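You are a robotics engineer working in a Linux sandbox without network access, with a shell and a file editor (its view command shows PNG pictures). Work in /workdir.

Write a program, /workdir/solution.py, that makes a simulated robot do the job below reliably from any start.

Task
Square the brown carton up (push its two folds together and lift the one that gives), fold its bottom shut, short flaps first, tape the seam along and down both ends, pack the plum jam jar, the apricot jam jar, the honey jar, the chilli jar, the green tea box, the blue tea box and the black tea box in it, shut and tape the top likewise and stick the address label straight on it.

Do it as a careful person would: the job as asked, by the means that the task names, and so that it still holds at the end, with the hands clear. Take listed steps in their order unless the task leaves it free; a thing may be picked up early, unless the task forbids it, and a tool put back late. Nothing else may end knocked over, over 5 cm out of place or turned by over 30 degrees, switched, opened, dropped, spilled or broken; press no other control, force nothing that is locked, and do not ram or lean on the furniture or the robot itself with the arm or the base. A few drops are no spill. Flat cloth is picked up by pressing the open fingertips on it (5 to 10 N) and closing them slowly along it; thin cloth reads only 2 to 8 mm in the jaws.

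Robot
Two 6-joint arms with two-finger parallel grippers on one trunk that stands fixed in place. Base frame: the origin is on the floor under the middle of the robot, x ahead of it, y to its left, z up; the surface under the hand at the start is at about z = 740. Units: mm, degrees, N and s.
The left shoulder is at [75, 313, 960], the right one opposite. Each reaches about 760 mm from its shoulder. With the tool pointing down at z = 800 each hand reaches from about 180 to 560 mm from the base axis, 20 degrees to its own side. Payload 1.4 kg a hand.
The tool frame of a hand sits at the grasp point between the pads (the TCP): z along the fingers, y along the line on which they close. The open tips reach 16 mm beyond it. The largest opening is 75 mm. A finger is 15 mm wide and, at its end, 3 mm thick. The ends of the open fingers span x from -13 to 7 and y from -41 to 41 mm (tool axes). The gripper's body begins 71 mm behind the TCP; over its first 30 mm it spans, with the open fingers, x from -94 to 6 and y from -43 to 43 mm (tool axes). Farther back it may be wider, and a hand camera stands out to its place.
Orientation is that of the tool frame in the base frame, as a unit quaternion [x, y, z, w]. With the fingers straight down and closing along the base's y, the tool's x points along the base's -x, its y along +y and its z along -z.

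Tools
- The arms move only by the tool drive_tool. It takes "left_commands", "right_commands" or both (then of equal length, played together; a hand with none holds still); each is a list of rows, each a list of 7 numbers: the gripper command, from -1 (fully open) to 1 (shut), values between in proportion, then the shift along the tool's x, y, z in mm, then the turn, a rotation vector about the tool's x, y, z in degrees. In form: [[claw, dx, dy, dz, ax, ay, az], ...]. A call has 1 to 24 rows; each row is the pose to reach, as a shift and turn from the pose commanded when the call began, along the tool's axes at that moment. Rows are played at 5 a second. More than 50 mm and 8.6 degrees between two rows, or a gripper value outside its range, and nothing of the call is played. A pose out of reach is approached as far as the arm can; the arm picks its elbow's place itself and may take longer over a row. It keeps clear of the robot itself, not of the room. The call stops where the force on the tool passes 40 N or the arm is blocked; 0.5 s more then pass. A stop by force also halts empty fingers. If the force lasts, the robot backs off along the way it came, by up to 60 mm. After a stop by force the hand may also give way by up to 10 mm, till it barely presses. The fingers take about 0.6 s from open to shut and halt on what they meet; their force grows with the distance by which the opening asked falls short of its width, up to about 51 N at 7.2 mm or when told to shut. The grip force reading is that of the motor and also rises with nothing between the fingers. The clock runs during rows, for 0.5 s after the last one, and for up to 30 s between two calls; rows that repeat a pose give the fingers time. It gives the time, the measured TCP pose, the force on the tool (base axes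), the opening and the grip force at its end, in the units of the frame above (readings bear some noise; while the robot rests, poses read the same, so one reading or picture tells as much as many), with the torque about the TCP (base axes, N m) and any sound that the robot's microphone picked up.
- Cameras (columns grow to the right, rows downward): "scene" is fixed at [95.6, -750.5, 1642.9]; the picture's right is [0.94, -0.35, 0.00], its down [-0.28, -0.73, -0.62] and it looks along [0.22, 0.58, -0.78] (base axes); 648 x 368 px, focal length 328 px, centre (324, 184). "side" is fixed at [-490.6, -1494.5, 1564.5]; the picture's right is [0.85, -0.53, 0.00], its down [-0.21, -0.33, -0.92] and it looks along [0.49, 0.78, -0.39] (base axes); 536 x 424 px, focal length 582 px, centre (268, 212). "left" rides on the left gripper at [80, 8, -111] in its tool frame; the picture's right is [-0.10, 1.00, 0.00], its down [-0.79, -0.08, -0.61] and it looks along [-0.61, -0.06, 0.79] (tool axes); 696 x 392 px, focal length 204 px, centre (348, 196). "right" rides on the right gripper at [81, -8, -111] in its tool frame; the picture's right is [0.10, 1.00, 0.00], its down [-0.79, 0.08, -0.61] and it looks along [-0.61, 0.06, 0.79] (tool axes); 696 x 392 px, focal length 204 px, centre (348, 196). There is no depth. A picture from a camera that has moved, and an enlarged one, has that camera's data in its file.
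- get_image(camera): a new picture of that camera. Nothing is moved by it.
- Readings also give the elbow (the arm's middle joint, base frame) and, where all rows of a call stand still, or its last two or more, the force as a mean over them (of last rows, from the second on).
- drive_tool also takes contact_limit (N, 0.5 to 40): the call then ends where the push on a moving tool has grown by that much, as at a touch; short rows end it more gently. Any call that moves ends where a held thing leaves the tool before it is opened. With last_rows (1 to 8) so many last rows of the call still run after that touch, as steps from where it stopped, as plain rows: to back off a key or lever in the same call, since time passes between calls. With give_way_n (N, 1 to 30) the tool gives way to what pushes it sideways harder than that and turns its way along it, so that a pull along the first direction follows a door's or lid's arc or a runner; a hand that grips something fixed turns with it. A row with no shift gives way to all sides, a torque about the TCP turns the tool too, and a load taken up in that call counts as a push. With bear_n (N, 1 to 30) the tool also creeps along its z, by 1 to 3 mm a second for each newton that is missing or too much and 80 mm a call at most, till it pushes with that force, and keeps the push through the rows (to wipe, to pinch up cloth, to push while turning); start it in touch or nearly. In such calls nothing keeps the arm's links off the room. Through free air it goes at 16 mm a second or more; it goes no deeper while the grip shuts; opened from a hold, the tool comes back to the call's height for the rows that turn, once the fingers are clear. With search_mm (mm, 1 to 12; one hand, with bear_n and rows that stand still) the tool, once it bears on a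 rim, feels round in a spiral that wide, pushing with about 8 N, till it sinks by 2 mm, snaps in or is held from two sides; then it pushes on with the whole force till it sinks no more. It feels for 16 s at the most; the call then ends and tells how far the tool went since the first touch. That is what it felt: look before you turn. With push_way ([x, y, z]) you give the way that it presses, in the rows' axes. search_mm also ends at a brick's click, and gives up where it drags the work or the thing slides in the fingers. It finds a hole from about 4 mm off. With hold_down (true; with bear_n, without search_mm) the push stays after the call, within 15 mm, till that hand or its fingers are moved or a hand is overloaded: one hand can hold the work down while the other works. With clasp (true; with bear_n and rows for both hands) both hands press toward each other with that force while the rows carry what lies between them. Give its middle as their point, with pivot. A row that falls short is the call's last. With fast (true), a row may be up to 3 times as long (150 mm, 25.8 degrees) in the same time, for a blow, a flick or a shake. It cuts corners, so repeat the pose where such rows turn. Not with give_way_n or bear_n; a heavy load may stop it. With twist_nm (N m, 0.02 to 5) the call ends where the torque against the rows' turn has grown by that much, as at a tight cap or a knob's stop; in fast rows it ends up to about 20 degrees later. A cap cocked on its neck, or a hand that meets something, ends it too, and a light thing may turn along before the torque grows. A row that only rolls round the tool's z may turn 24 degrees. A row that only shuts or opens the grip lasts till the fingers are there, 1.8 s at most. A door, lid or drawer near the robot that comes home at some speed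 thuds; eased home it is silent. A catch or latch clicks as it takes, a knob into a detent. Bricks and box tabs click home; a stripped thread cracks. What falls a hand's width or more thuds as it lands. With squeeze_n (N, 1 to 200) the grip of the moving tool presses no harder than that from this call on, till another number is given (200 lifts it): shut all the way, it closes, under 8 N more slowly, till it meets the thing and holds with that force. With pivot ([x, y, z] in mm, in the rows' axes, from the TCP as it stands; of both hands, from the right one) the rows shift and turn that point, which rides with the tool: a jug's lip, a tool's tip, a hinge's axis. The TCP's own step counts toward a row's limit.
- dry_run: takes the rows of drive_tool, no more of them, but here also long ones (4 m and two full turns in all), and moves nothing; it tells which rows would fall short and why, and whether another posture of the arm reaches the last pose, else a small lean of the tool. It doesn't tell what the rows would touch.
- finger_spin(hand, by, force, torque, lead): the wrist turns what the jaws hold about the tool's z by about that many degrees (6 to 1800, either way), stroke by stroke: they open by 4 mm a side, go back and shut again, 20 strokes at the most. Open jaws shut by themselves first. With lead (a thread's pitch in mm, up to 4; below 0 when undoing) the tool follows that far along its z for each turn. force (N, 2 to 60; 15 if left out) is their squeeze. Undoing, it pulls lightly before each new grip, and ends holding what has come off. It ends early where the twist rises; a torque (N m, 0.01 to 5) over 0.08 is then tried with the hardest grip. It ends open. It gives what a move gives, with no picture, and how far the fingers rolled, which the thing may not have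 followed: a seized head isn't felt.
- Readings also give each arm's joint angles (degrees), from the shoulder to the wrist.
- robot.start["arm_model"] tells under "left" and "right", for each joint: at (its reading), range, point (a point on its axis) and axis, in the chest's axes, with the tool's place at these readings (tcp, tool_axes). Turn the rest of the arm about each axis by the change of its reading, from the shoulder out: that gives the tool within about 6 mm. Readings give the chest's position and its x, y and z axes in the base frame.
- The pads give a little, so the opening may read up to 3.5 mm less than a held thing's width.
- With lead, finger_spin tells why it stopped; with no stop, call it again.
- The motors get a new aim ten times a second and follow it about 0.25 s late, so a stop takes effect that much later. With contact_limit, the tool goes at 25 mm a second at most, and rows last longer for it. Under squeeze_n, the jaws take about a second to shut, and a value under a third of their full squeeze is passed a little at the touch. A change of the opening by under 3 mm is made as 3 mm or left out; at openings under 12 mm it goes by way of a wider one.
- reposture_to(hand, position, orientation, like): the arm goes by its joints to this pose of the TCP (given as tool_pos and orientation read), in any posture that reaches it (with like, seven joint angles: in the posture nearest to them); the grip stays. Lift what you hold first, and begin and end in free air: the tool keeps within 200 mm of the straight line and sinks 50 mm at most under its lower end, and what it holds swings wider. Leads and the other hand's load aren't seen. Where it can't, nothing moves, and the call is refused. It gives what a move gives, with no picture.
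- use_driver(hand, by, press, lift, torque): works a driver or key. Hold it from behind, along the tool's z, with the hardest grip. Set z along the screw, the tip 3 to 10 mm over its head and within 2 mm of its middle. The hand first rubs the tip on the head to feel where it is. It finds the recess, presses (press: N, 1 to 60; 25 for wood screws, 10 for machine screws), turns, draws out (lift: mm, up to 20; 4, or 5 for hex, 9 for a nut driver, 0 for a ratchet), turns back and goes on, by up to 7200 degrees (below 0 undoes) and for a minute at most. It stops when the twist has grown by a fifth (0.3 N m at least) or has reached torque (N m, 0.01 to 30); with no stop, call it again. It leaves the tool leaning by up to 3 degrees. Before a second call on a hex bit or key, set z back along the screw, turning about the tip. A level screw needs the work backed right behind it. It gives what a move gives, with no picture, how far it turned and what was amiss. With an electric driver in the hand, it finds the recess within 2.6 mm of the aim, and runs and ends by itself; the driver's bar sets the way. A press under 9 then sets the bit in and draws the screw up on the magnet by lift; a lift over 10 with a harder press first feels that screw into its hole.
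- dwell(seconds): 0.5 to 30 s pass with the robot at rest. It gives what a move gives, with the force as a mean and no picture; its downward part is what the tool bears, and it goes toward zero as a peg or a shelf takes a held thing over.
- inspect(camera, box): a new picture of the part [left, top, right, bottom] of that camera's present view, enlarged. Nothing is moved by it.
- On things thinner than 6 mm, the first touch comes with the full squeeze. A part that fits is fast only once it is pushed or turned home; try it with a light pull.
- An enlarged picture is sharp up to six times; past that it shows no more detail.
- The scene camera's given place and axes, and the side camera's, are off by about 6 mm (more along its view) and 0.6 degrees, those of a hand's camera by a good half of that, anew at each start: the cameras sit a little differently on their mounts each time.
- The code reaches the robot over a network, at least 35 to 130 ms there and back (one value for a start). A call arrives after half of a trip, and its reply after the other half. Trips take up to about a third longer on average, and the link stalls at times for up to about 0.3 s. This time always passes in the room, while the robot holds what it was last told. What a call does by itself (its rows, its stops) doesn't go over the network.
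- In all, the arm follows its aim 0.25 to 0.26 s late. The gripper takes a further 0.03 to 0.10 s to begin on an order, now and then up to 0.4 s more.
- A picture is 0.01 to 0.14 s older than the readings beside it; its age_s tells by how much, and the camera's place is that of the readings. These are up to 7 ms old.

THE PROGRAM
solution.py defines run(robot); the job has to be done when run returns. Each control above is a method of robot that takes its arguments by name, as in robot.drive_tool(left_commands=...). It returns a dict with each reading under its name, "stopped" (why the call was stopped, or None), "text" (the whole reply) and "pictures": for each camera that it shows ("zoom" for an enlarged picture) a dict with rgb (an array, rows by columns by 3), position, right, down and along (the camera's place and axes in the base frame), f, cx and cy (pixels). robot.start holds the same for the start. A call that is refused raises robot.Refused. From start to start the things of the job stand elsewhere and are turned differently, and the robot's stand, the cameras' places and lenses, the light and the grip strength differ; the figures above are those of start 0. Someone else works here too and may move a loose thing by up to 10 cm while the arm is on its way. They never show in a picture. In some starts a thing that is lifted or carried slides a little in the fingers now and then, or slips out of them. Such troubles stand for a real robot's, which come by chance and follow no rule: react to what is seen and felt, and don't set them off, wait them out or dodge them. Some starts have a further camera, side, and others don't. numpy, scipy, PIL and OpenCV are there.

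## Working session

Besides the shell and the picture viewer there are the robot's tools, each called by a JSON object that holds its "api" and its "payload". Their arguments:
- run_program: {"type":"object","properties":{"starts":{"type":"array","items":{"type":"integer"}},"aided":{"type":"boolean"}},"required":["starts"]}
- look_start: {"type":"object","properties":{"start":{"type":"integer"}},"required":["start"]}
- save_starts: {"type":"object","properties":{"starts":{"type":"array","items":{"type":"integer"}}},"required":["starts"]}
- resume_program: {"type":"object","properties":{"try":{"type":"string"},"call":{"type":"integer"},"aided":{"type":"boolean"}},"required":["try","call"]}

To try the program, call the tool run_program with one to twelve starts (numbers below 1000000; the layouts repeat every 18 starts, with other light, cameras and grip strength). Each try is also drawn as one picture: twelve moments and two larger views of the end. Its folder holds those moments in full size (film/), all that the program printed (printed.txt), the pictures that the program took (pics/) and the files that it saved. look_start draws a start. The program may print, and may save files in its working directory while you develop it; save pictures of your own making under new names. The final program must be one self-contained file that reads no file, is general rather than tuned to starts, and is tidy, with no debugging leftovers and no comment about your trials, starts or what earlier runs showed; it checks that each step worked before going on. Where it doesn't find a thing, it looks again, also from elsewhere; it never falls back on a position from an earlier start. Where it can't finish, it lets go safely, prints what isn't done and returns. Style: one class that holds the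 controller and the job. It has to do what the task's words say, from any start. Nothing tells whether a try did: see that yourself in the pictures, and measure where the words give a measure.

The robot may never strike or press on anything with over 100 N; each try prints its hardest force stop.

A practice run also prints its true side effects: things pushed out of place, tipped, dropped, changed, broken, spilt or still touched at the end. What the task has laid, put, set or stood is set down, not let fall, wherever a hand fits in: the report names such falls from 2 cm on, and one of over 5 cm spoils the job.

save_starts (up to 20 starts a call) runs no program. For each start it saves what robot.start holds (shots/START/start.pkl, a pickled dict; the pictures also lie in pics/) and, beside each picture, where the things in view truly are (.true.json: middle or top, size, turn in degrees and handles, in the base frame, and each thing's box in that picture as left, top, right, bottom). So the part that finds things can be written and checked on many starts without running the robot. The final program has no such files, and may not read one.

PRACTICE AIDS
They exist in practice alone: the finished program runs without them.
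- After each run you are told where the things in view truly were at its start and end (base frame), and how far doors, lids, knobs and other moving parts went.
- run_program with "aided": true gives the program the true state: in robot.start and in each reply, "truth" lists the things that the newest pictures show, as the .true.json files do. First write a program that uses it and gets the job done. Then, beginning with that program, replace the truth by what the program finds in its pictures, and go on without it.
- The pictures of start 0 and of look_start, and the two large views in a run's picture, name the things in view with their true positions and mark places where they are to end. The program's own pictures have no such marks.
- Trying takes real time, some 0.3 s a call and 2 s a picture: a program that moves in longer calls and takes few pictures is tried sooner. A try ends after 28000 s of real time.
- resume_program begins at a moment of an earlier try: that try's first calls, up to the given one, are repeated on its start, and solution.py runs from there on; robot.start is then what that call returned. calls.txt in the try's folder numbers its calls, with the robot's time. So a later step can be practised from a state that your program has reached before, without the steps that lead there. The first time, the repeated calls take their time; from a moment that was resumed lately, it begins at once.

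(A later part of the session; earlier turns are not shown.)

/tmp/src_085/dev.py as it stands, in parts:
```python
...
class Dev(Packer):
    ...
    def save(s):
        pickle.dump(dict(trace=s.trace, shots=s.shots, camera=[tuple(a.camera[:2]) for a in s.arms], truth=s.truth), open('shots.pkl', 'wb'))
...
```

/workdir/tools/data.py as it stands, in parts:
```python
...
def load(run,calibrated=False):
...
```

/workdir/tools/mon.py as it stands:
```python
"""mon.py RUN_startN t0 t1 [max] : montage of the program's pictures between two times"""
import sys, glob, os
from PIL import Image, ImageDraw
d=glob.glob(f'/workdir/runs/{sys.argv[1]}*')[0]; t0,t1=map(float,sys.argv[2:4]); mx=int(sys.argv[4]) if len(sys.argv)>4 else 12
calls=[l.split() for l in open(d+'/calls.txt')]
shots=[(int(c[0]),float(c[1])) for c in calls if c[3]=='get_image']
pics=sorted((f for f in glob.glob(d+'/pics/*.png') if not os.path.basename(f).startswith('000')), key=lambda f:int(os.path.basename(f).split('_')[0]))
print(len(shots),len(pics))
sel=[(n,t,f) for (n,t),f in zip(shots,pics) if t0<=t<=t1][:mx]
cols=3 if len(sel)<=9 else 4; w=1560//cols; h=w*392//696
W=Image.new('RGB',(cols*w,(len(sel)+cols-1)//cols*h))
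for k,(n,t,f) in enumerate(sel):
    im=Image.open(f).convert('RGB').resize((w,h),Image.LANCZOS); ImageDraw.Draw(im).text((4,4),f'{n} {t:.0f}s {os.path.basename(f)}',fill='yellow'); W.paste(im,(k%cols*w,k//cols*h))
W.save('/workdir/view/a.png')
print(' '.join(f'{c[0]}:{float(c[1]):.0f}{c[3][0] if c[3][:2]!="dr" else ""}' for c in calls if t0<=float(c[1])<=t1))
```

View /workdir/view/a.png

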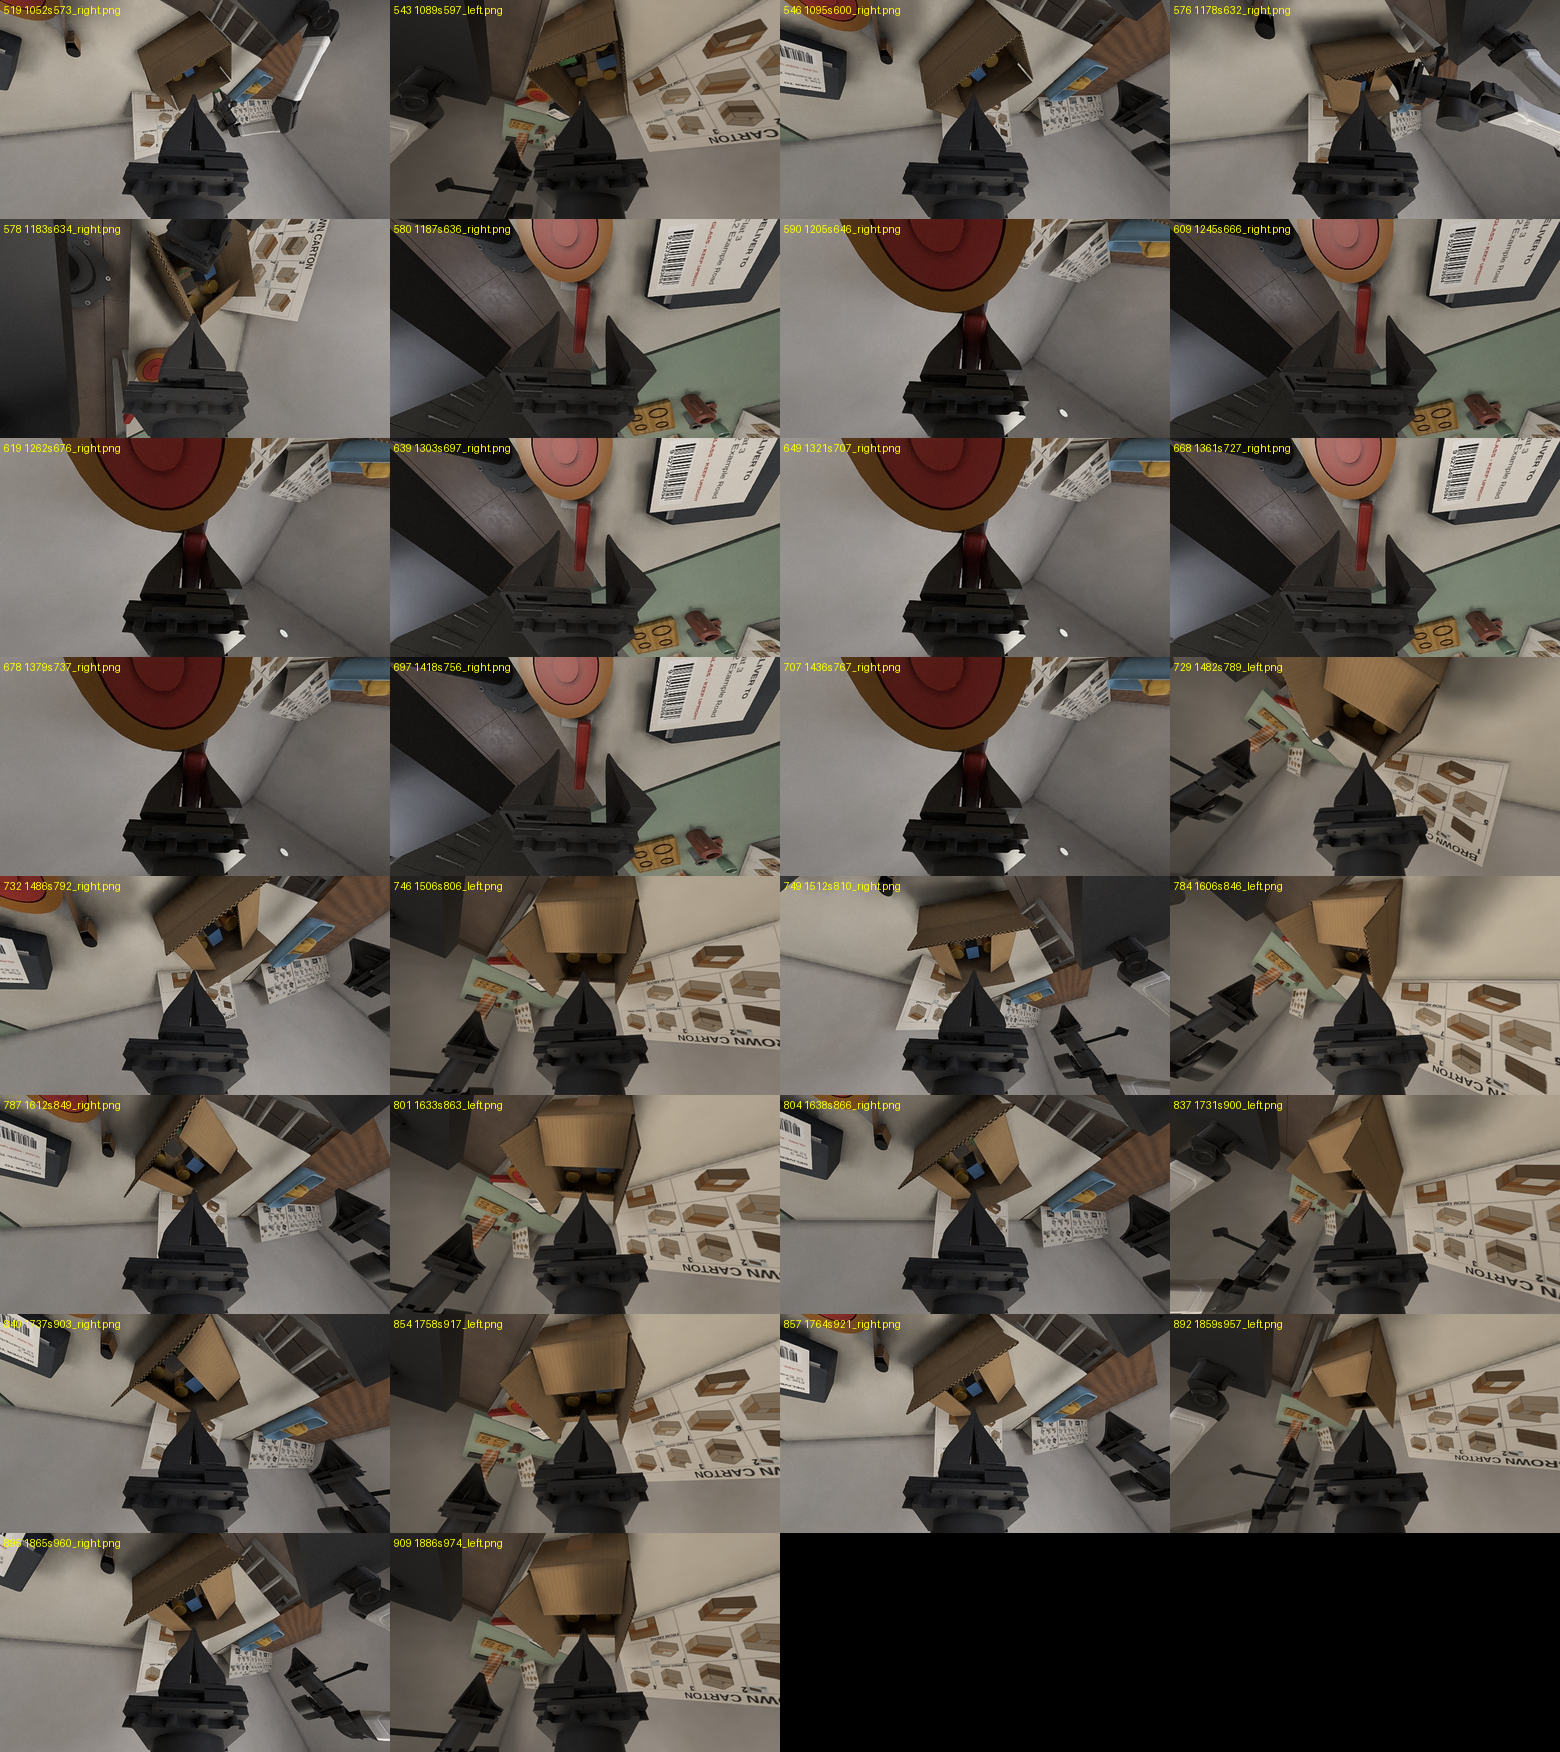

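```bash
cd /workdir; cat src/e_sight.py; sed -n 30,124p src/b_shapes.py
```

```text
    # ------------------------------------------------------------ what stands where

    def surroundings(self):
        """The leaflet, the wall and what stands on the neighbouring tables."""
        near, middle, half = (self.table.near, self.table.middle, 240) if self.table else (160, 0, 450)
        aside = 845 if self.table else 700
        return [Block(vec(near + 515, middle - 15, 873), rot(Y, 33), vec(5, half, 162)),
                Block(vec(near + 720, 0, 1000), np.eye(3), vec(100, 1000, 600)),
                Block(vec(500, middle + aside, TABLE), np.eye(3), vec(400, 220, 110)),
                Block(vec(500, middle - aside - 150, TABLE), np.eye(3), vec(400, 220, 100))]

    def things(self, but=None):
        """The things of the job that no hand has, as blocks."""
        away = [id(thing) for thing in (but, self.left.held, self.right.held)]
        blocks = [good_block(good) for good in self.goods if id(good) not in away]
        if self.carton and self.carton is not but:
            blocks += [block for way in self.carton_ways() for block in carton_blocks(*way)]
        if self.gun and id(self.gun) not in away:
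            blocks += gun_blocks(self.gun.x)
        if self.label and self.label is not but:
            blocks.append(block_at(self.label.x, (12, 0, 38), (75, 60, 38)))
        return blocks

    def carton_ways(self):
        """How the carton is thought to stand, and how else it may, each as (x, stance)."""
        return [(self.carton.x, self.carton.stance)] + self.carton.maybe

    def obstacles(self):
        unseen = [] if self.surveyed else [Block(vec(500, 0, TABLE), np.eye(3), vec(350, 750, 75))]
        return self.surroundings() + self.things() + unseen

    def on_table(self, p, margin):
        x, y = p[..., 0] - self.table.near, p[..., 1] - self.table.middle
        return (x > margin) & (abs(y) < 615 - margin) & (x < np.where(abs(y + 15) < 210 + margin, 430, 615) - margin)

    # ------------------------------------------------------------ finding things

    def survey(self):
        """Calibrate both arms on the flat carton, then find the table and all that is on it."""
        self.rest(self.right, self.left)
        views, guess, yaws = [self.photo(arm) for arm in self.arms], vec(430, -20, 0), np.arange(-60., 61, 5)
        spread = (.5, .7, .7, 3, 1.5, 3, 10, 10, 10, 3, 3, 6, .4, .4, .4)

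        def calibrated(x):
            self.left.errors, self.right.errors = x[3:18], x[18:]
            for view in views:
                self.aim_camera(view)
            return flat_carton(x)

        for _ in range(3):
            guess = scan(views, "board", flat_carton, guess, (200, 220), yaws, step=20)[0][0]
            views = []
            for arm in (self.right, self.left):
                views += self.photos(arm, vec(*guess[:2], TABLE), 310, 12, rises=(48, 90), spread=True)
                self.rest(arm)
            starts = scan(views, "board", flat_carton, guess, (140, 140), yaws, step=20, count=2)
            best = max((fit(views, "board", calibrated, np.r_[x, np.zeros(30)], (30, 30, 10, *spread, *spread),
                            reaches=(30, 25, 18, 12, 8, 5, 3, 3)) for x, _ in starts), key=lambda one: one.support)
            sound = best.support > .75 and (best.matched < .4 * best.seen).sum() < 3
            calibrated(best.x * sound)
            for arm in self.arms:
                arm.aim = self.pose(arm)._replace(grip=SHUT)
            if sound:
                break
        else:
            raise RuntimeError("the flat carton is not to be seen")
        self.carton = SimpleNamespace(name="the carton", x=best.x[:3], stance=None, maybe=[])
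        views += self.photos(self.right, vec(430, -430, TABLE), 380, 3)
        self.rest(self.right)
        views += self.photos(self.left, vec(470, 330, TABLE), 400, 4)
        chart = carve(views, "white", 0)
        ahead, across = np.median(chart[:, 60:-60], 1), np.median(chart[50:90, 200:], 0)
        self.table = SimpleNamespace(near=GRID[2 + (ahead[4:] - ahead[:-4])[:60].argmax(), 0, 0],
                                     middle=GRID[0, 202 + (across[4:] - across[:-4]).argmin(), 1] - 615)
        self.rest(self.left)
        side = vec(self.table.near + 180, self.table.middle - 400, 0)
        self.gun = SimpleNamespace(name="the tape gun", x=side)
        self.find_gun(views[24:27], 250)
        self.gun.home = self.gun.x
        self.label = SimpleNamespace(name="the label", x=side, stuck=False)
        self.find_label(views[24:27], 250)
        self.find_goods(views)
        self.surveyed = True

    def locate(self, thing, name, guesses, views, extent, arms, tries=3):
        """Fit a thing to pictures, else to new ones from elsewhere. Gives the number of the best guess.

        A guess is (shape, x, spread), the first the likeliest; extent is the span, turn and step of the search.
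        """
        others = [corners(block) for block in self.things(thing)]
        for attempt in range(tries):
            if attempt or not views:
                views = self.views_of(np.vstack(guesses[0][0](thing.x)).mean(0), arms, 3 - len(arms) + attempt)
            fits = [search(views, name, *guess, others, *extent) for guess in guesses]
            k = np.argmax([one.support - .001 * length(one.x[:2] - guess[1][:2]) + .04 * (guess is guesses[0])
                           for one, guess in zip(fits, guesses)])
            if fits[k].support > .6 - .07 * attempt and fits[k].errors[:2].max() < 3:
                thing.x = fits[k].x
                return k
        raise RuntimeError(f"{thing.name} is not to be seen")

    def views_of(self, target, arms, count=1, distance=360, rises=(38, 75)):
        views = []
        for arm in arms:
            views += self.photos(arm, target, distance, count, rises=rises)
            if len(arms) > 1:
                self.rest(arm)
        return views

    def find_gun(self, views=None, span=110):
        extent = span, 176 if span > 150 else 32, 10
        self.locate(self.gun, "red", [(gun_shape, self.gun.x, (15, 15, 10))], views, extent, [self.right])

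    def find_label(self, views, span=110):
        extent = span, 64 if span > 150 else 32, 8
        self.locate(self.label, "white", [(label_shape, self.label.x, (15, 15, 10))], views, extent, [self.right])

    def find_carton(self, *arms, views=None, turn=32):
        """Measure the carton's stance, place, shear and upper flaps, by the cameras of the given hands."""
        def spread(stance):
            return (20, 20, 8, .3 if stance.lower else 8, *[3 if stance is LYING else 6] * 4) if stance else (20, 20, 8)

        ways = self.carton_ways()
        guesses = [(carton_shape(stance), x, spread(stance)) for x, stance in ways]
        best = self.locate(self.carton, "board", guesses, views, (120, turn, 12), arms)
        self.carton.stance, self.carton.maybe = ways[best][1], []

    def expect(self, *ways):
        """Note the ways (x, stance) in which the carton may come to stand, the likeliest first."""
        (self.carton.x, self.carton.stance), *self.carton.maybe = ways

    def find_goods(self, views):
        """Find the goods that are not on the list, looking over the table part by part if need be."""
        spots = ((200, 350), (380, 400), (250, 50), (250, -250), (150, 450), (400, 200))
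        for ahead, aside in (*spots, (None, None)):
            for name, count in GOODS.items():
                missing = count - sum(good.look == name for good in self.goods)
                for merit, good in self.candidates(views, name, missing) if missing else ():
                    free = all(length(good.x[:2] - other.x[:2]) > 38 for other in self.goods)
                    if missing and free and merit > .3:
                        self.goods.append(good)
                        missing -= 1
            if len(self.goods) == sum(GOODS.values()):
                return
            if ahead:
                arm, target = self.left if aside > 0 else self.right, vec(self.table.near + ahead, aside, TABLE)
                self.rest(self.other(arm))
                views = views[-8:] + self.photos(arm, target, 360, 3)
        raise RuntimeError("not all the goods are to be seen")

    def candidates(self, views, name, count):
        """Goods of one look that the pictures may show, standing or lying, the likeliest first."""
        others, found = [corners(block) for block in self.things()], []
        ways = ((JAR[0], 0), (JAR[1], 0), (JAR[1], 180)) if name == "gold" else product(TEA, (0,))
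        for size, turn in ways:
            height, yaws = 60 if size is JAR[0] else 23, turn + np.arange(0, 1 if size is JAR[0] else 180, 15.)
            for p in peaks(carve(views, name, height, others) * self.on_table(GRID, 10), count + 2):
                good = SimpleNamespace(name="a good", look=name, size=size, floor=0.0, packed=False)
                near = [view for view in views if not sample(view.hidden, project(view, p + Z * height), 1.0)]
                near = sorted(near, key=lambda view: length((view.p - p) * (1, 1, .3)))[:5]
                if len(near) > 1:
                    x, score = scan(near, name, good_shape(good), p * (1, 1, 0), (30, 30), yaws, others, 5)[0]
                    result = fit(near, name, good_shape(good), x, (10, 10, 20), others, (6, 4, 3))
                    good.x, doubt = result.x, .1 if standing(size) else .13 if self.surveyed else .2
                    if size is JAR[1]:
                        doubt += .5 * max(.7 - carve(near, "dull", 0, others, place([JAR_FOOT], good.x)[0]).mean(), 0)
                    found.append(((score + result.support) / 2 - doubt, good))
        return sorted(found, key=lambda entry: -entry[0])

# The opened carton's stances: its axes, the angle of the flaps at its own lower end, its middle's height.
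Stance = namedtuple("Stance", "R lower height")
LYING = Stance(rot(Y, -90), 0, 88.5)
BOTTOM_UP = Stance(np.eye(3), 0, 136.5)
ON_END = Stance(rot(X, -90), 90, 123.5)
UPRIGHT = Stance(np.eye(3), 90, 52.3)
HALF_LONG, HALF_WIDE, HALF_HIGH = 121.7, 86.8, 50.5


def panels(x, stance):
    """Walls and flaps as blocks. x: place, shear, and the upper flaps' angles (left, right, near, far)."""
    across, blocks = level(x[3]), []
    walls = ((HALF_LONG * Y, across, HALF_WIDE, 47), (-HALF_LONG * Y, across, HALF_WIDE, 47),
             (-HALF_WIDE * across, Y, HALF_LONG, HALF_HIGH), (HALF_WIDE * across, Y, HALF_LONG, HALF_HIGH))
    for (middle, along, half, high), upper in zip(walls, x[4:]):
        out = unit(middle - along * (middle @ along))
        blocks.append((middle, (along, out, Z), (half + 1.7, 1.75, high)))
        for end, angle in ((Z, upper), (-Z, stance.lower)):
            way, normal = end * cos(angle) - out * sin(angle), end * sin(angle) + out * cos(angle)
            blocks.append((middle + end * high + way * 43, (along, normal, way), (half - 5.2, 1.75, 43)))
    R = rot(Z, x[2]) @ stance.R
    centre = vec(x[0], x[1], TABLE + stance.height * (cos(x[3]) if stance is LYING else 1))
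    return [Block(centre + R @ p, R @ np.stack(axes, 1), vec(*half)) for p, axes, half in blocks]


def carton_blocks(x, stance):
    return panels(x, stance) if stance else [block_at(x, (0, 0, 7), (137, 205, 7))]


def carton_shape(stance):
    return (lambda x: [corners(block) for block in panels(x, stance)]) if stance else flat_carton


def carton_at(x, shear=0, flaps=(0, 0, 0, 0)):
    return vec(*x[:3], shear, *flaps)


# How the upper flaps stand at the stages of folding, when no hand holds them.
FLAP_STAGES = (0, 0, 0, 0), (70, 70, 0, 0), (80, 80, 45, 0), (88, 88, 50, 50), (90, 90, 90, 90)

# The tape gun's frame lies in the middle of its handle, with x toward the roller.
GUN_HEIGHT, GUN_WEIGHT, GUN_CENTRE, ROLLER = 29.0, .45 * 9.81, vec(105, 15, 0), vec(231, -34, 0)
GUN_RED = [vec(*product((-65, 65), (-10, 10), (-11, 11))), cylinder(38, 24, 25) + (126, 28, 0)]
GUN_ROLL = cylinder(54, -23, 25, 32) + (126, 28, 0)
GUN_BALLS = vec(*[(x, 0, 0, 15) for x in (-55, -25, 5, 35, 65)], (185, -15, 0, 27), (222, -22, 0, 27),
                *[(126 + 30 * cos(a), 28 + 30 * sin(a), 0, 26) for a in range(0, 360, 60)])


def gun_shape(x):
    return place([part + Z * GUN_HEIGHT for part in GUN_RED], x)


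def gun_balls(places):
    """The gun's outline at each of N places."""
    middles = places[:, None] * (1, 1, 0) + GUN_BALLS[:, :3] @ rot(Z, places[:, 2]).transpose(0, 2, 1)
    return np.dstack([middles + Z * (TABLE + GUN_HEIGHT), np.broadcast_to(GUN_BALLS[:, 3], middles.shape[:2])])


def gun_blocks(x):
    return [block_at(x, (0, 0, 29), (65, 11, 13)), block_at(x, (126, 28, 29), (50, 50, 25)),
            block_at(x, (205, -20, 29), (38, 26, 27))]


# The label's free end points along its own -x.
LABEL, FEEDER_HEIGHT = vec(*product((-57, 57), (-38, 38), (0,))), 75.0


def label_shape(x):
    return place([LABEL + Z * FEEDER_HEIGHT], x)


# How many goods there are of each look, and their sizes as they stand and as they may lie.
GOODS = {"gold": 4, "green": 1, "blue": 1, "black": 1}
JAR = (vec(46, 46, 62), vec(62, 46, 46))
JAR_FOOT = vec(*product((-27, -20), (-12, 0, 12), (23,)))
TEA = (vec(52, 40, 68), vec(68, 52, 40), vec(68, 40, 52))


def standing(size):
    return size[2] > size[0]


def good_block(good):
    return block_at(good.x, Z * good.size[2] / 2, good.size / 2 * ((.92, .92, 1) if good.look == "gold" else 1))


def good_shape(good):
    """The shape function of a tea box, or of a jar's lid."""
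    if good.look != "gold":
        part = (CUBE + Z) * good.size / 2
    else:
        part = cylinder(22, 53, 62) if standing(good.size) else cylinder(22, 22, 31) @ rot(Y, 90).T + Z * 23
    return lambda x: place([part + Z * good.floor], x)
```

```bash
cd /workdir; python - <<'E'
from PIL import Image
d='runs/085_start113/pics/'
W=Image.new('RGB',(1392,784))
for k,f in enumerate(['597_left','600_right','632_right','634_right']):
    W.paste(Image.open(d+f+'.png').convert('RGB').point(lambda v:int(255*(v/255)**.7)),(k%2*696,k//2*392))
W.save('view/b.png')
E
cat runs/085_start113/pics/600_right.json | head -c 700; echo; python tools/mon.py 085_start114 340 864 24 | cut -c1-2500
```

```text
{"position": [240.7, -225.3, 1100.9], "right": [-0.3555, 0.8918, 0.28], "down": [0.616, -0.0018, 0.7877], "along": [0.7029, 0.4525, -0.5487], "f": 204.2, "cx": 348.0, "cy": 196.0, "age_s": 0.126}
100 100
184:340 185:343 186:343g 187:343g 188:345 189:346 190:347 191:348 192:350 193:354 194:356 195:359 196:361 197:364 198:369 199:400d 200:404 201:406 202:408 203:408g 204:410 205:412 206:412g 207:415 208:418 209:418g 210:421 211:421g 212:426 213:428 214:428g 215:434 216:437 217:437g 218:442 219:446 220:450 221:450g 222:453 223:453g 224:458 225:464 226:465 227:465g 228:471 229:474 230:476 231:476g 232:481 233:485 234:485g 235:491 236:496 237:498 238:498g 239:504 240:505 241:507 242:508 243:509r 244:510 245:512 246:513r 247:514 248:516 249:519 250:519g 251:522 252:524 253:524g 254:527 255:532 256:532g 257:536 258:536g 259:541 260:544 261:544g 262:549 263:550 264:550g 265:556 266:560 267:565 268:568 269:568g 270:568g 271:570 272:571 273:572 274:578 275:579 276:582 277:587 278:618d 279:622 280:624 281:626 282:626g 283:628 284:630 285:631g 286:633 287:636 288:636g 289:640 290:640g 291:644 292:647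 293:647g 294:653 295:655 296:655g 297:660 298:662 299:666 300:666g 301:671 302:672 303:672g 304:677 305:677g 306:682 307:684 308:684g 309:688 310:688g 311:694 312:694 313:695g 314:700 315:701 316:703 317:704 318:705r 319:706 320:708 321:708r 322:710 323:711 324:714 325:714g 326:716 327:718 328:718g 329:720 330:725 331:725g 332:728 333:728g 334:733 335:735 336:735g 337:739 338:740g 339:744 340:750 341:750g 342:753 343:753g 344:759 345:761 346:761g 347:767 348:772 349:774 350:774g 351:779 352:780g 353:785 354:790 355:792 356:792g 357:797 358:802 359:808 360:811 361:811g 362:811g 363:814 364:814 365:816 366:817r 367:818 368:819 369:820r 370:824 371:827 372:831 373:831g 374:834 375:838 376:838g 377:841 378:845 379:848 380:848g 381:848g 382:851 383:852 384:853 385:854r 386:855 387:856 388:857r 389:861
```

View /workdir/view/b.png

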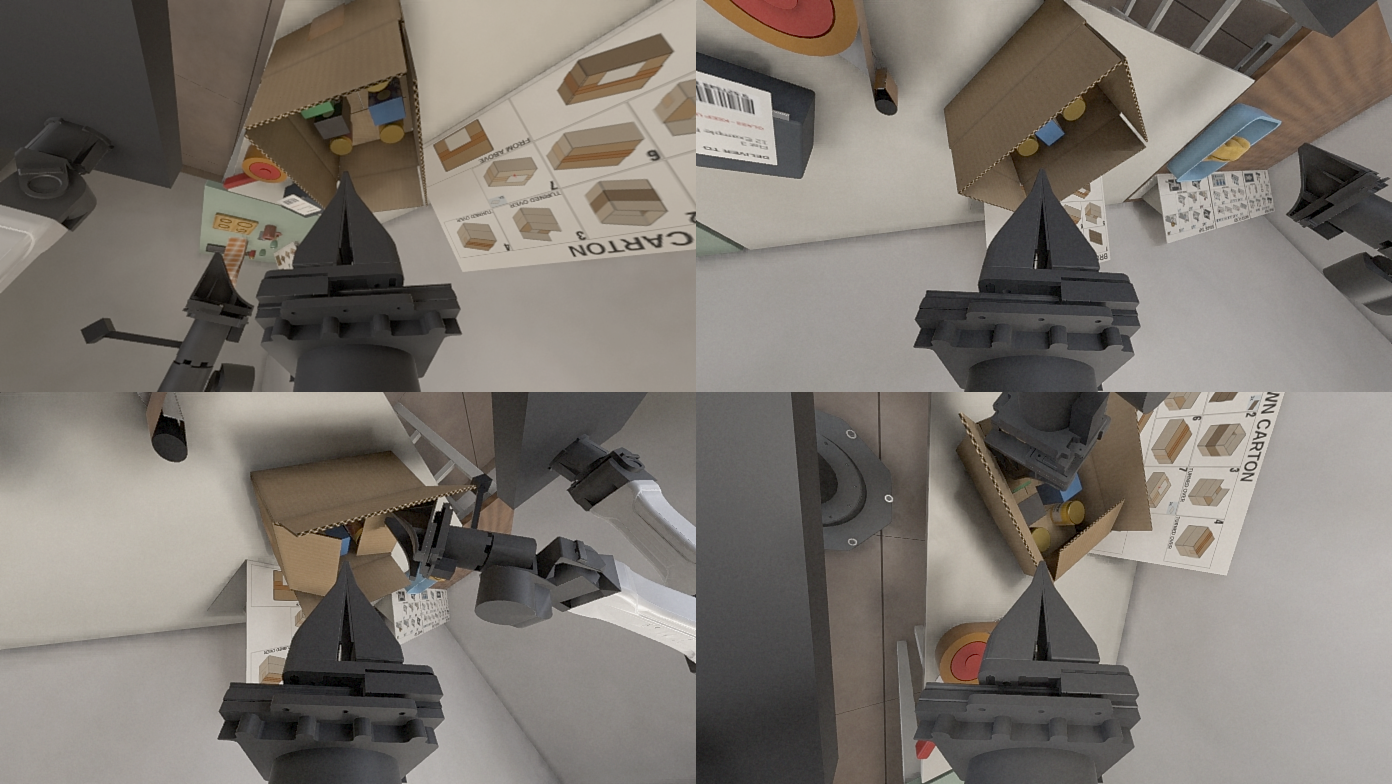

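View /workdir/view/a.png

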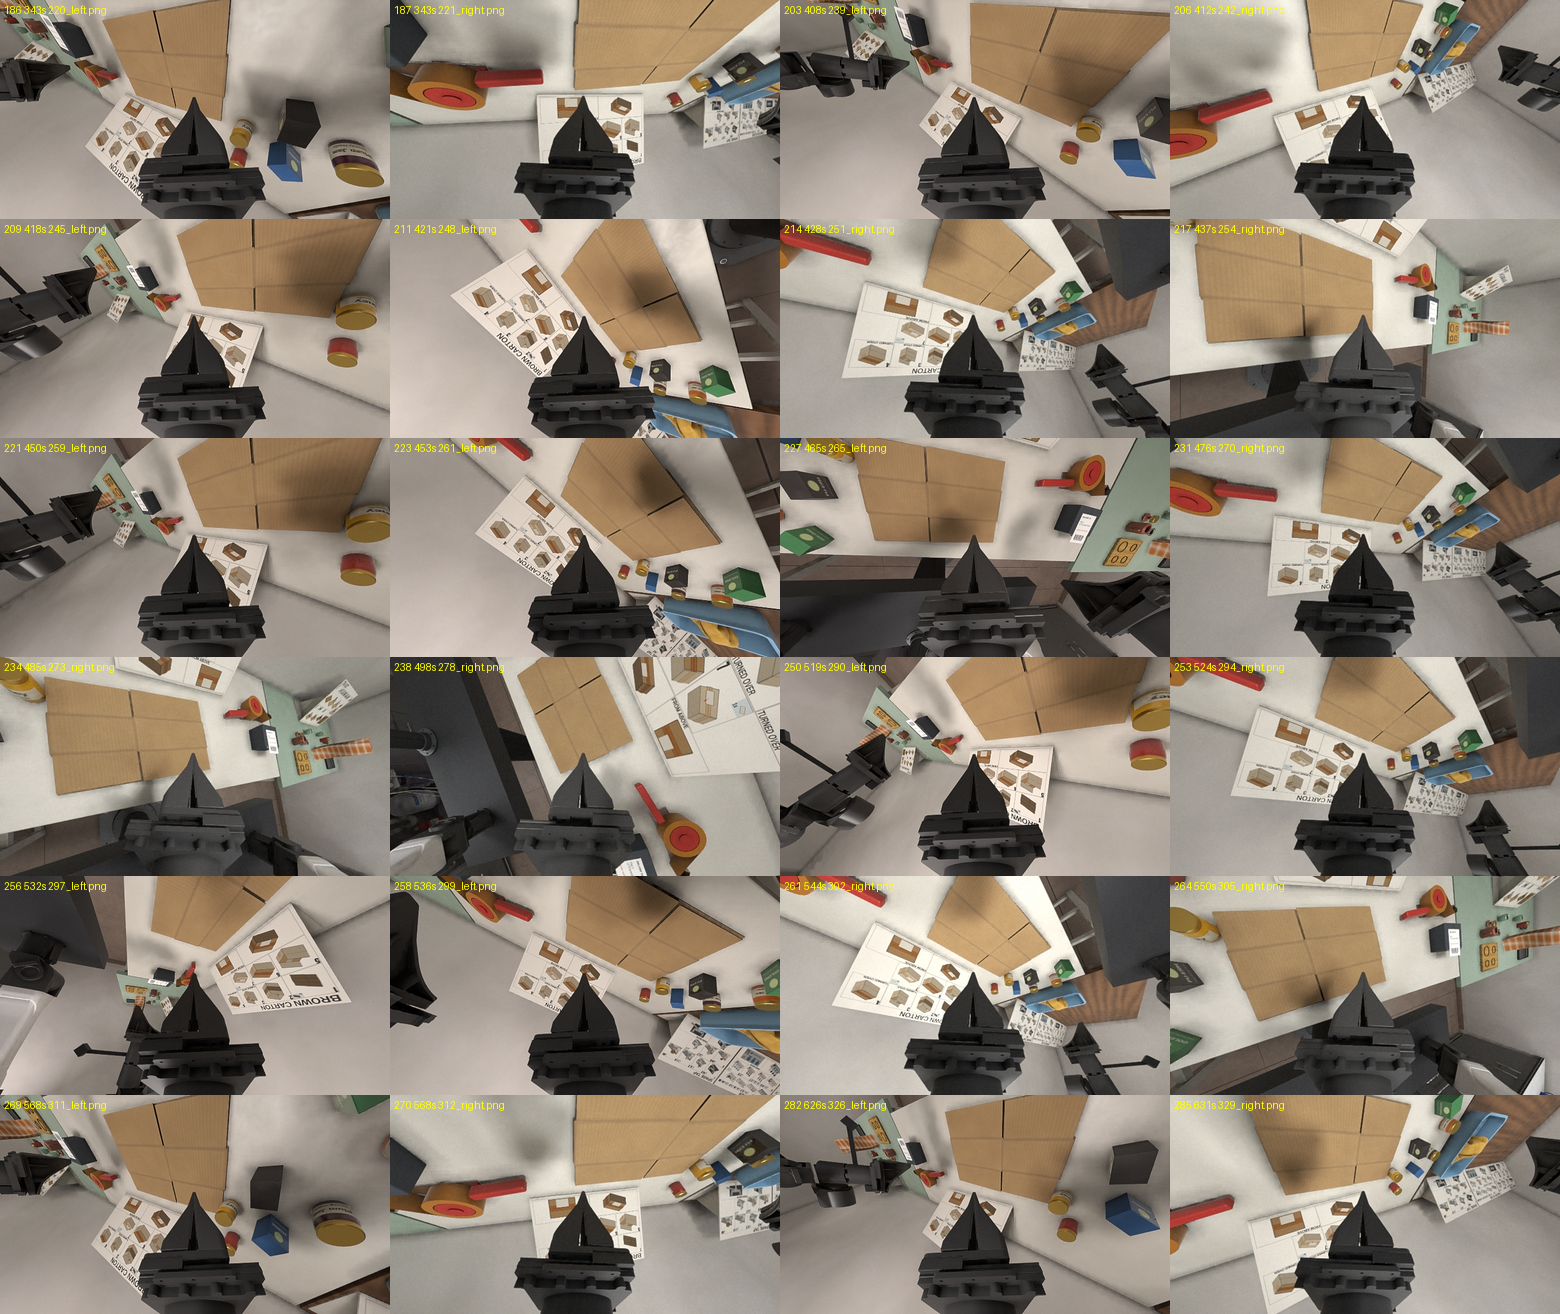

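```bash
cd /workdir; python - <<'E'
import pickle,glob,numpy as np
I=lambda v:str(np.round(v).astype(int).tolist()).replace(' ','')
for d in sorted(glob.glob('runs/08[23]_start*')):
    try: D=pickle.load(open(d+'/shots.pkl','rb'))
    except Exception as e: continue
    T=[e for e in D['trace'] if 'prise_open' in e['where'] and 'settle' not in e['where']][:7]
    o=d[5:].replace('_start','/')
    for e in T[1:]:
        a,b=e['arms']['left'],e['arms']['right']
        w=[t['now'] for k,t in e['truth'].items() if k.endswith('left wall')]
        o+=f" | {I((a['p']-a['aim'][0])[1:])}{I((b['p']-b['aim'][0])[1:])} {b['F'][1]:.0f}N"+(f" {w[0]:.0f}°" if w else '')
    print(o)
print(D.keys())
E
grep -E "rep|dwell" runs/085_start115/calls.txt | awk '{printf "%s:%d%s ", $1,$2,substr($4,1,1)}'; grep -n -A22 "^def inverse" src/a_geometry.py; grep -n -A4 "^def slack" src/a_geometry.py
```

```text
082/80 | [-1,4][-1,2] -0N 2° | [2,5][4,-2] -5N 2° | [0,5][5,-4] -11N 2° | [-3,6][3,-3] -7N 31° | [-2,5][6,1] -6N 49°
082/83 | [-1,4][1,-2] 0N 2° | [2,5][3,0] -6N 2° | [1,5][4,-1] -10N 2° | [-1,5][5,1] -8N 32° | [0,5][10,5] -5N 50°
082/89 | [0,8][0,-1] -0N 2° | [5,9][7,4] -5N 2° | [2,9][8,0] -8N 2° | [-2,9][5,1] -6N 30° | [0,9][6,4] -4N 46°
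082/90 | [0,6][0,2] -0N 2° | [5,6][-10,1] -0N 2° | [3,-2][2,-2] -1N 2° | [-1,5][0,0] 0N 2° | [1,6][-1,0] -6N 2° | [0,6][1,0] -12N 2°
082/91 | [-1,5][-1,0] 1N 2° | [1,6][3,2] -7N 2° | [0,6][5,-2] -10N 2° | [-2,6][2,1] -8N 31° | [-1,6][4,5] -8N 48°
082/92 | [-2,4][0,0] 1N 2° | [0,5][2,4] -6N 2° | [-1,5][3,-5] -10N 2° | [-2,5][0,-4] -10N 29° | [-2,5][6,5] -8N 49°
082/93 | [1,7][1,3] 0N 2° | [4,8][3,-2] -5N 2° | [3,8][3,-5] -11N 2° | [-1,8][1,-2] -8N 32° | [-1,8][4,2] -6N 49°
082/94 | [-2,7][-2,1] -0N 2° | [3,7][1,-2] -4N 2° | [2,8][2,-5] -11N 2° | [-1,7][2,0] -8N 33° | [-1,7][5,3] -5N 50°
082/95 | [0,2][-1,-1] 1N 2° | [4,3][6,1] -5N 2° | [2,4][7,-3] -10N 2° | [-1,4][3,-3] -8N 30° | [0,4][5,2] -7N 48°
082/96 | [0,10][-1,1] 0N 2° | [5,11][3,-3] -6N 2° | [4,12][5,-3] -10N 2° | [-1,11][2,-3] -9N 32° | [-1,11][7,3] -6N 50°
082/97 | [-2,5][1,0] 0N 2° | [3,5][4,0] -6N 2° | [2,6][5,-1] -10N 2° | [-1,6][5,-1] -7N 32° | [0,6][8,4] -5N 49°
082/99 | [-1,5][-2,1] -1N 2° | [3,5][5,-1] -5N 2° | [1,6][5,0] -10N 2° | [-2,5][3,-1] -8N 32° | [-2,5][7,3] -6N 49°
083/101 | [0,4][0,0] 0N 2° | [2,4][5,2] -5N 2° | [1,5][5,-1] -10N 2° | [-4,4][1,0] -8N 31° | [-4,4][8,6] -5N 50°
083/102 | [0,4][1,0] 0N 2° | [4,5][6,-1] -4N 2° | [2,5][7,0] -9N 2° | [-3,5][4,0] -9N 33° | [-2,5][8,4] -6N 50°
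083/103 | [1,5][0,0] -1N 2° | [1,6][0,3] -6N 2° | [0,6][1,-4] -11N 2° | [-2,6][-3,-5] -10N 28° | [-2,6][3,4] -6N 49°
083/104 | [0,5][0,1] -0N 2° | [2,7][5,3] -6N 2° | [-1,7][6,-9] -10N 2° | [-3,7][1,-5] -8N 28° | [-2,7][0,-1] -7N 44°
083/105 | [-1,3][0,0] -0N 2° | [-2,4][2,2] -6N 2° | [-4,4][2,-3] -11N 2° | [-4,4][0,-4] -8N 29° | [-4,4][5,5] -6N 49°
083/106 | [-2,5][1,2] 0N 2° | [3,5][5,-2] -4N 2° | [2,6][7,-3] -8N 2° | [-1,6][6,0] -8N 32° | [0,5][9,4] -4N 50°
083/107 | [-1,6][0,0] 1N 2° | [1,7][5,4] -5N 2° | [-2,8][6,-1] -9N 2° | [-2,7][7,4] -7N 32° | [-2,7][9,6] -5N 48°
083/80 | [0,3][-1,2] 1N 2° | [1,4][4,-2] -6N 2° | [-1,4][4,-4] -11N 2° | [-3,5][3,-3] -7N 32° | [-3,5][6,2] -7N 49°
083/91 | [-1,5][-2,-1] 1N 2° | [3,6][6,4] -5N 2° | [2,6][7,-1] -9N 2° | [0,6][3,0] -8N 29° | [1,6][5,5] -7N 46°
083/96 | [1,10][-1,0] 0N 2° | [5,11][3,-2] -5N 2° | [4,12][5,-4] -11N 2° | [-2,11][2,-2] -8N 32° | [-1,11][3,0] -6N 49°
083/98 | [0,5][1,0] 0N 2° | [4,6][-8,-2] -0N 2° | [1,-2][0,-4] -0N 2° | [0,4][-1,1] 0N 2° | [0,5][2,-2] -5N 2° | [-1,5][4,-5] -11N 2°
083/99 | [-1,4][0,2] 0N 2° | [3,5][5,0] -4N 2° | [1,6][5,-1] -12N 2° | [-2,5][5,1] -8N 33° | [-1,5][7,3] -6N 49°
dict_keys(['trace', 'shots', 'camera', 'truth'])
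171:383d 182:402r 185:405r 204:447r 207:451r 209:461r 212:465r 214:472r 217:476r 219:482r 222:486r 241:527r 244:531r 246:533r 248:540r 250:543r 252:546r 253:547r 282:643d 332:761d 369:847d 670:1435d 157:def inverse(side, p, R):
158-    centre = p - R @ WRIST_TO_TCP - shoulder(side)
159-    swing = heading(centre)
160-    L = rot(Z, -swing) @ R
161-    pitch = np.degrees(np.arctan2(L[..., 0, 2], L[..., 2, 2])) % 360
162-    out = length(centre[..., :2]) - 20 - 73.9 * sin(pitch)
163-    up = centre[..., 2] - 73.9 * cos(pitch)
164-    fore = np.hypot(60, 245)
165-    knee = np.degrees(np.arccos(np.clip((out ** 2 + up ** 2 - 264 ** 2 - fore ** 2) / (528 * fore), -1, 1)))
166-    q2 = np.degrees(np.arctan2(out, up) - np.arctan2(fore * sin(knee), 264 + fore * cos(knee)))
167-    q3 = knee + np.degrees(np.arctan2(60, 245))
168-    q5 = 90 - side * np.degrees(np.arcsin(np.clip(L[..., 1, 2], -1, 1)))
169-    q6 = side * np.degrees(np.arctan2(L[..., 1, 0], L[..., 1, 1]))
170-    return np.stack([side * swing, q2, q3, pitch - q2 - q3, q5, q6], -1)
171-
172-
173-def slack(q):
174-    """Degrees left to the nearest joint limit."""
175-    return np.minimum(q - LOW, HIGH - q).min(-1)
176-
177-
178-def gravity(q):
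179-    """The arm's own weight on each joint, in the units of SAG and DROOP."""
173:def slack(q):
174-    """Degrees left to the nearest joint limit."""
175-    return np.minimum(q - LOW, HIGH - q).min(-1)
176-
177-
```

```bash
cd /workdir; sed -n 215,322p src/c_motion.py; python tools/mon.py 085_start114 280 345 6 | cut -c1-600; cat src/dev.py | head -70
```

```text
        hand = hand_balls(arm.side, width) + ([arm.cargo] if len(arm.cargo) else [])
        groups = [(p[:, None] + balls[:, :3] @ R.transpose(0, 2, 1), balls[:, 3]) for balls in hand]
        out = np.cross(unit(centre - wrist), level(arm.side * q[:, 0] + 90))
        for a, b, radius, count in ((centre + 50 * out, centre + 70 * out, 38, 2), (wrist, centre, 30, 3),
                                    (bend, wrist, 36, 5), (elbow, bend, 42, 2), (top, elbow, 35, 5)):
            groups.append((a[:, None] + (b - a)[:, None] * np.linspace(0, 1, count)[:, None], radius))
        return [np.dstack([points, np.broadcast_to(radius, points.shape[:2])]) for points, radius in groups]

    def clearances(self, arm, q, width, blocks, partner=True):
        """The room at N sets of joint readings to each of: the table, the robot's own parts and the blocks.

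        The wrist also has to keep ahead of the shoulder's axis, where the arm would swing round.
        """
        groups = self.outline(arm, q, width)
        balls, front = np.hstack(groups), np.hstack(groups[:-3])
        room = [balls[..., 2] - balls[..., 3] - TABLE, gap(front, MAST) - 40]
        room += [gap(front, block) - 20 for block in (PLATFORM, *COLUMNS)]
        room += [gap(balls, block) for block in blocks]
        room.append(self.apart(front, groups[-1]) - 5)
        room.append(np.sum((groups[-4][:, -1:, :3] - shoulder(arm.side)) * level(arm.side * q[:, :1]), -1) - 30)
        if partner:
            other = self.other(arm)
            theirs = np.hstack(self.outline(other, self.joints(other)[None], other.aim.grip))
            room.append(self.apart(balls[:, ::2], theirs[:, ::2]) - 55)
        return np.stack([each.min(1) for each in room], 1)

    @staticmethod
    def apart(a, b):
        distance = length(a[:, :, None, :3] - b[:, None, :, :3]) - a[:, :, None, 3] - b[:, None, :, 3]
        return distance.min(2)

    def route(self, arm, goal, width, margin=25):
        """Joint readings that lead from the arm's aim to a goal and keep clear of everything."""
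        start, blocks = self.solve(arm, arm.aim), self.obstacles()
        ends = self.clearances(arm, np.array([start, goal]), width, blocks)
        ends = np.minimum(ends, np.maximum(ends.min(1, keepdims=True), 10))

        def densely(stops):
            return np.vstack([np.linspace(a, b, int(abs((b - a) * (1.6, 1.6, 1.3, 1, 1, .7)).max() / 6) + 2)[1:]
                              for a, b in zip(stops, stops[1:])])

        def excess(path):
            """Near its ends a path may be as close to a thing as they are."""
            points = np.vstack([path, (path + np.vstack([start, path[:-1]])) / 2])
            from_ends = abs(points[:, None] - (start, goal)).max(2, keepdims=True)
            need = np.minimum((ends - 2 + .7 * np.maximum(from_ends - 3, 0)).min(1), margin)
            return np.maximum(need - self.clearances(arm, points, width, blocks), 0).max(1).sum() / 2

        def raised(q, height):
            p, R = self.true_pose(arm, q)[:2]
            return self.solve(arm, self.reachable(arm, Pose(p + Z * max(height - p[2], 10), R)))

        options, lifted = [[]], raised(start, 880)
        for height in (900, 970, 1030, 1090):
            a, middle, b = (raised(q, height) for q in (start, (start + goal) / 2, goal))
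            options += [[middle], [lifted, middle], [a], [b], [a, b]]
        tried = []
        for attempt in range(300):
            if attempt < len(options):
                stops = options[attempt]
            else:
                stops = min(tried, key=lambda entry: entry[0])[1] or [(start + goal) / 2]
                stops = stops if len(stops) > 2 or attempt % 3 else [stops[0], (stops[0] + stops[-1]) / 2, stops[-1]]
                stops = [np.clip(q + self.random.normal(0, 9, 6), LOW + 5, HIGH - 5) for q in stops]
            path = densely([start, *stops, goal])
            tried.append((excess(path), stops, path))
            if tried[-1][0] == 0:
                return path
        worst, _, path = min(tried, key=lambda entry: entry[0])
        if worst > 30:
            raise RuntimeError(f"the {arm.name} hand finds no free way")
        return path

    def move(self, arm, pose, step=45, hold=0, settle=0, above=0):
        """Take a hand to a pose by a way that keeps clear of everything. It opens halfway, or shuts at the end."""
        wide, last = max(arm.aim.grip, pose.grip or SHUT), [moved(pose, above * Z), pose] if above else [pose]
        path = self.route(arm, self.solve(arm, last[0]), max(wide, self.width(arm)))
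        way = [self.true_pose(arm, q)._replace(grip=wide if 2 * k > len(path) else None)
               for k, q in enumerate(path[:-1])]
        self.drive(arm, way + last, step=step, turn=8, hold=hold, settle=settle)

    def approach(self, left=None, right=None, **options):
        """As move, with poses in the frame of the present site."""
        for arm, pose in ((self.right, right), (self.left, left)):
            if pose:
                self.move(arm, placed(pose, *self.site), **options)

    def room(self, arm, poses, blocks, width=SHUT):
        """For each true pose, the least of the room round the arm and twice the slack of its joints."""
        q = self.exact(arm, vec(*[pose.p for pose in poses]), vec(*[pose.R for pose in poses]))
        room = 2 * slack(q)
        near = room > 0
        if near.any():
            room[near] = np.minimum(room[near], self.clearances(arm, q[near], width, blocks, False).min(1))
        return room

    def rest_pose(self, arm):
        p = shoulder(arm.side) + (235, -20 * arm.side, 60)
        return self.reachable(arm, Pose(p, leaning(-X, 10), None if len(arm.cargo) else SHUT))

    def stay(self, arm, pose):
        """Take a hand to a pose unless it is there."""
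        if length(arm.aim.p - pose.p) > 30:
            self.move(arm, pose, hold=2)

    def rest(self, *arms):
        for arm in arms:
            self.stay(arm, self.rest_pose(arm))
100 100
148:281 149:282 150:283 151:285 152:286 153:286 154:288 155:288g 156:291 157:294 158:296 159:296g 160:297g 161:298 162:299 163:301 164:302 165:304 166:308 167:310 168:313 169:314 170:314 171:316 172:317r 173:318 174:320 175:320r 176:324 177:327 178:330 179:330g 180:333 181:335 182:335g 183:337 184:340 185:343 186:343g 187:343g 188:345

# ================= development harness (not part of the final program)
import pickle, traceback
np.set_printoptions(precision=1, suppress=True, linewidth=200)
import io
CONST = [LYING, BOTTOM_UP, ON_END, UPRIGHT, *JAR, *TEA, MOVING_GRIP, TAPING_GRIP]
class Pk(pickle.Pickler):
    def persistent_id(s, o):
        for k, c in enumerate(CONST):
            if o is c: return k
        if isinstance(o, Pose): return ('Pose', tuple(o))
        if isinstance(o, Block): return ('Block', tuple(o))
class Un(pickle.Unpickler):
    def persistent_load(s, i): return CONST[i] if isinstance(i, int) else globals()[i[0]](*i[1])
def dumps(o): b = io.BytesIO(); Pk(b).dump(o); return b.getvalue()
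FITS = []; plain_fit = fit
def fit(*a, **k): FITS[:] = [plain_fit(*a, **k)]; return FITS[0]
SEARCHES = []; plain_search = search
def search(*a, **k): SEARCHES.append(plain_search(*a, **k)); return SEARCHES[-1]
class Dev(Packer):
    def __init__(s, robot, state=None):
        s.n = 0; s.truth = {}; s.shots = []; s.trace = []
        if state:
            s.leans = cycle(((32, 1), (38, -4))); s.patience = 14; s.caught = False; s.ripped = False; d = Un(io.BytesIO(bytes.fromhex(state))).load(); s.__dict__.update(d); s.robot = robot; s.reply = robot.start; s.shots = []; s.trace = []
        else: super().__init__(robot)
        s.note(robot.start)
    def note(s, r):
        for t in r.get('truth') or []: s.truth[t['name']] = t
    def call(s, control, **kw):
        s.n += 1; r = super().call(control, **kw); s.note(r)
        if control in ('drive_tool', 'dwell', 'reposture_to'):
            fr = [f for f in traceback.extract_stack() if f.name not in ('go', 'work', 'drive', 'send', 'call', 'approach', 'roll', '<lambda>')]
            s.trace.append(dict(n=s.n, t=r['time'], where=f'{fr[-2].name}/{fr[-1].name}:{fr[-1].lineno}', moved=[a.name for a in s.arms if a.name + '_commands' in kw],
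                                arms={a.name: dict(p=s.pose(a).p, R=s.pose(a).R, aim=tuple(a.aim), q=s.joints(a), F=r[a.name + '_wrist_force'], w=s.width(a), command=tuple(a.command)) for a in s.arms},
                                truth={t['name']: {a: t[a] for a in ('centre', 'yaw', 'tilt', 'now', 'handles') if a in t} for t in r.get('truth') or []}, site=s.site, heard=[l for l in r['text'].split('\n') if l.startswith('heard')]))
            for l in r['text'].split('\n'):
                if l.strip() and not l.startswith(('left_', 'right_', 'chest', 'time', 'left joints', 'right joints', 'stops so far')) and l.replace('heard:', '').replace('rip', '').strip(', '): print('  ##', s.n, l[:200])
        return r
    def photo(s, arm):
        v = super().photo(arm)
        s.shots.append(dict(n=s.n, hand=arm.name, q=v.q, f=v.f, middle=v.middle, robot=[(a.name, q, w) for a, q, w in v.robot], errors=[a.errors.copy() for a in s.arms], tag=getattr(s, 'tag', ''),
                            truth={k: {a: t[a] for a in ('centre', 'top', 'yaw', 'tilt', 'now', 'handles') if a in t} for k, t in s.truth.items()}, fresh=[t['name'] for t in s.reply.get('truth') or []],
                            carton=s.carton and (s.carton.x, s.carton.stance and tuple(s.carton.stance)), table=s.table and dict(vars(s.table))))
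        return v
    def mark(s, name):
        d = {k: v for k, v in vars(s).items() if k not in ('robot', 'reply', 'shots', 'trace')}
        open(f'state_{name}.txt', 'w').write(f'{s.n} ' + dumps(d).hex())
    def save(s):
        pickle.dump(dict(trace=s.trace, shots=s.shots, camera=[tuple(a.camera[:2]) for a in s.arms], truth=s.truth), open('shots.pkl', 'wb'))
    def show(s, tag='', arms=None):
        for a in arms or s.arms:
            p, R = s.pose(a)[:2]
            print(f"[{s.n}] {tag} t={s.reply['time']:.0f} {a.name[0]} p={p} e={p - a.aim.p} r={rotvec(R @ a.aim.R.T)} F={vec(*s.reply[a.name + '_wrist_force'])} w={s.width(a)} q={s.joints(a).round().astype(int)}")
    def report(s, name):
        print(f"== {name}: n={s.n} t={s.reply['time']:.0f} shots={len(s.shots)}", flush=True)
    def true_carton(s):
        T = s.truth; c = lambda k: vec(*T[('brown carton ' + k).strip()]['centre'])
        try:
            m = (c('') + c('back wall')) / 2; u = c('left wall') - c('right wall')
            now = {k[13:].replace(' flap', '').replace('bottom', 'b').replace('top', 't').replace(' ', '')[:1] + k.split()[-2][0]: round(t['now']) for k, t in T.items() if k.endswith('flap')}
            return f"true {m.round()} yaw {wrap(heading(u) - 90, 180):.0f} wall {T['brown carton left wall']['now']:.0f} " + ' '.join(f'{k}{v}' for k, v in sorted(now.items(), key=lambda kv: kv[0][::-1]))
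        except KeyError: return ''
    def locate(s, thing, name, guesses, *a, **k):
        was = thing.x; SEARCHES.clear(); r = super().locate(thing, name, guesses, *a, **k); T = s.truth; t = ''
        SEARCHES[:] = SEARCHES[-len(guesses):]
        if thing is s.gun and 'red tape gun' in T: t = f"true {T['red tape gun']['handles'][0]} {T['red tape gun']['yaw']}"
        if thing is s.label and 'address label' in T: t = f"true {T['address label']['centre']} {T['address label']['yaw'] + 90}"
        if thing is s.carton: t = s.true_carton()
        if hasattr(thing, 'look'): t = s.true_good(thing.x)
        print(f"  [{s.n}|{len(s.shots)}] {getattr(thing, 'look', thing.name[4:])} {thing.x.round().astype(int)} d={(thing.x[:3] - was[:3]).round().astype(int)} s={SEARCHES[r].support:.2f} k={r}/{len(guesses)} {t}")
```

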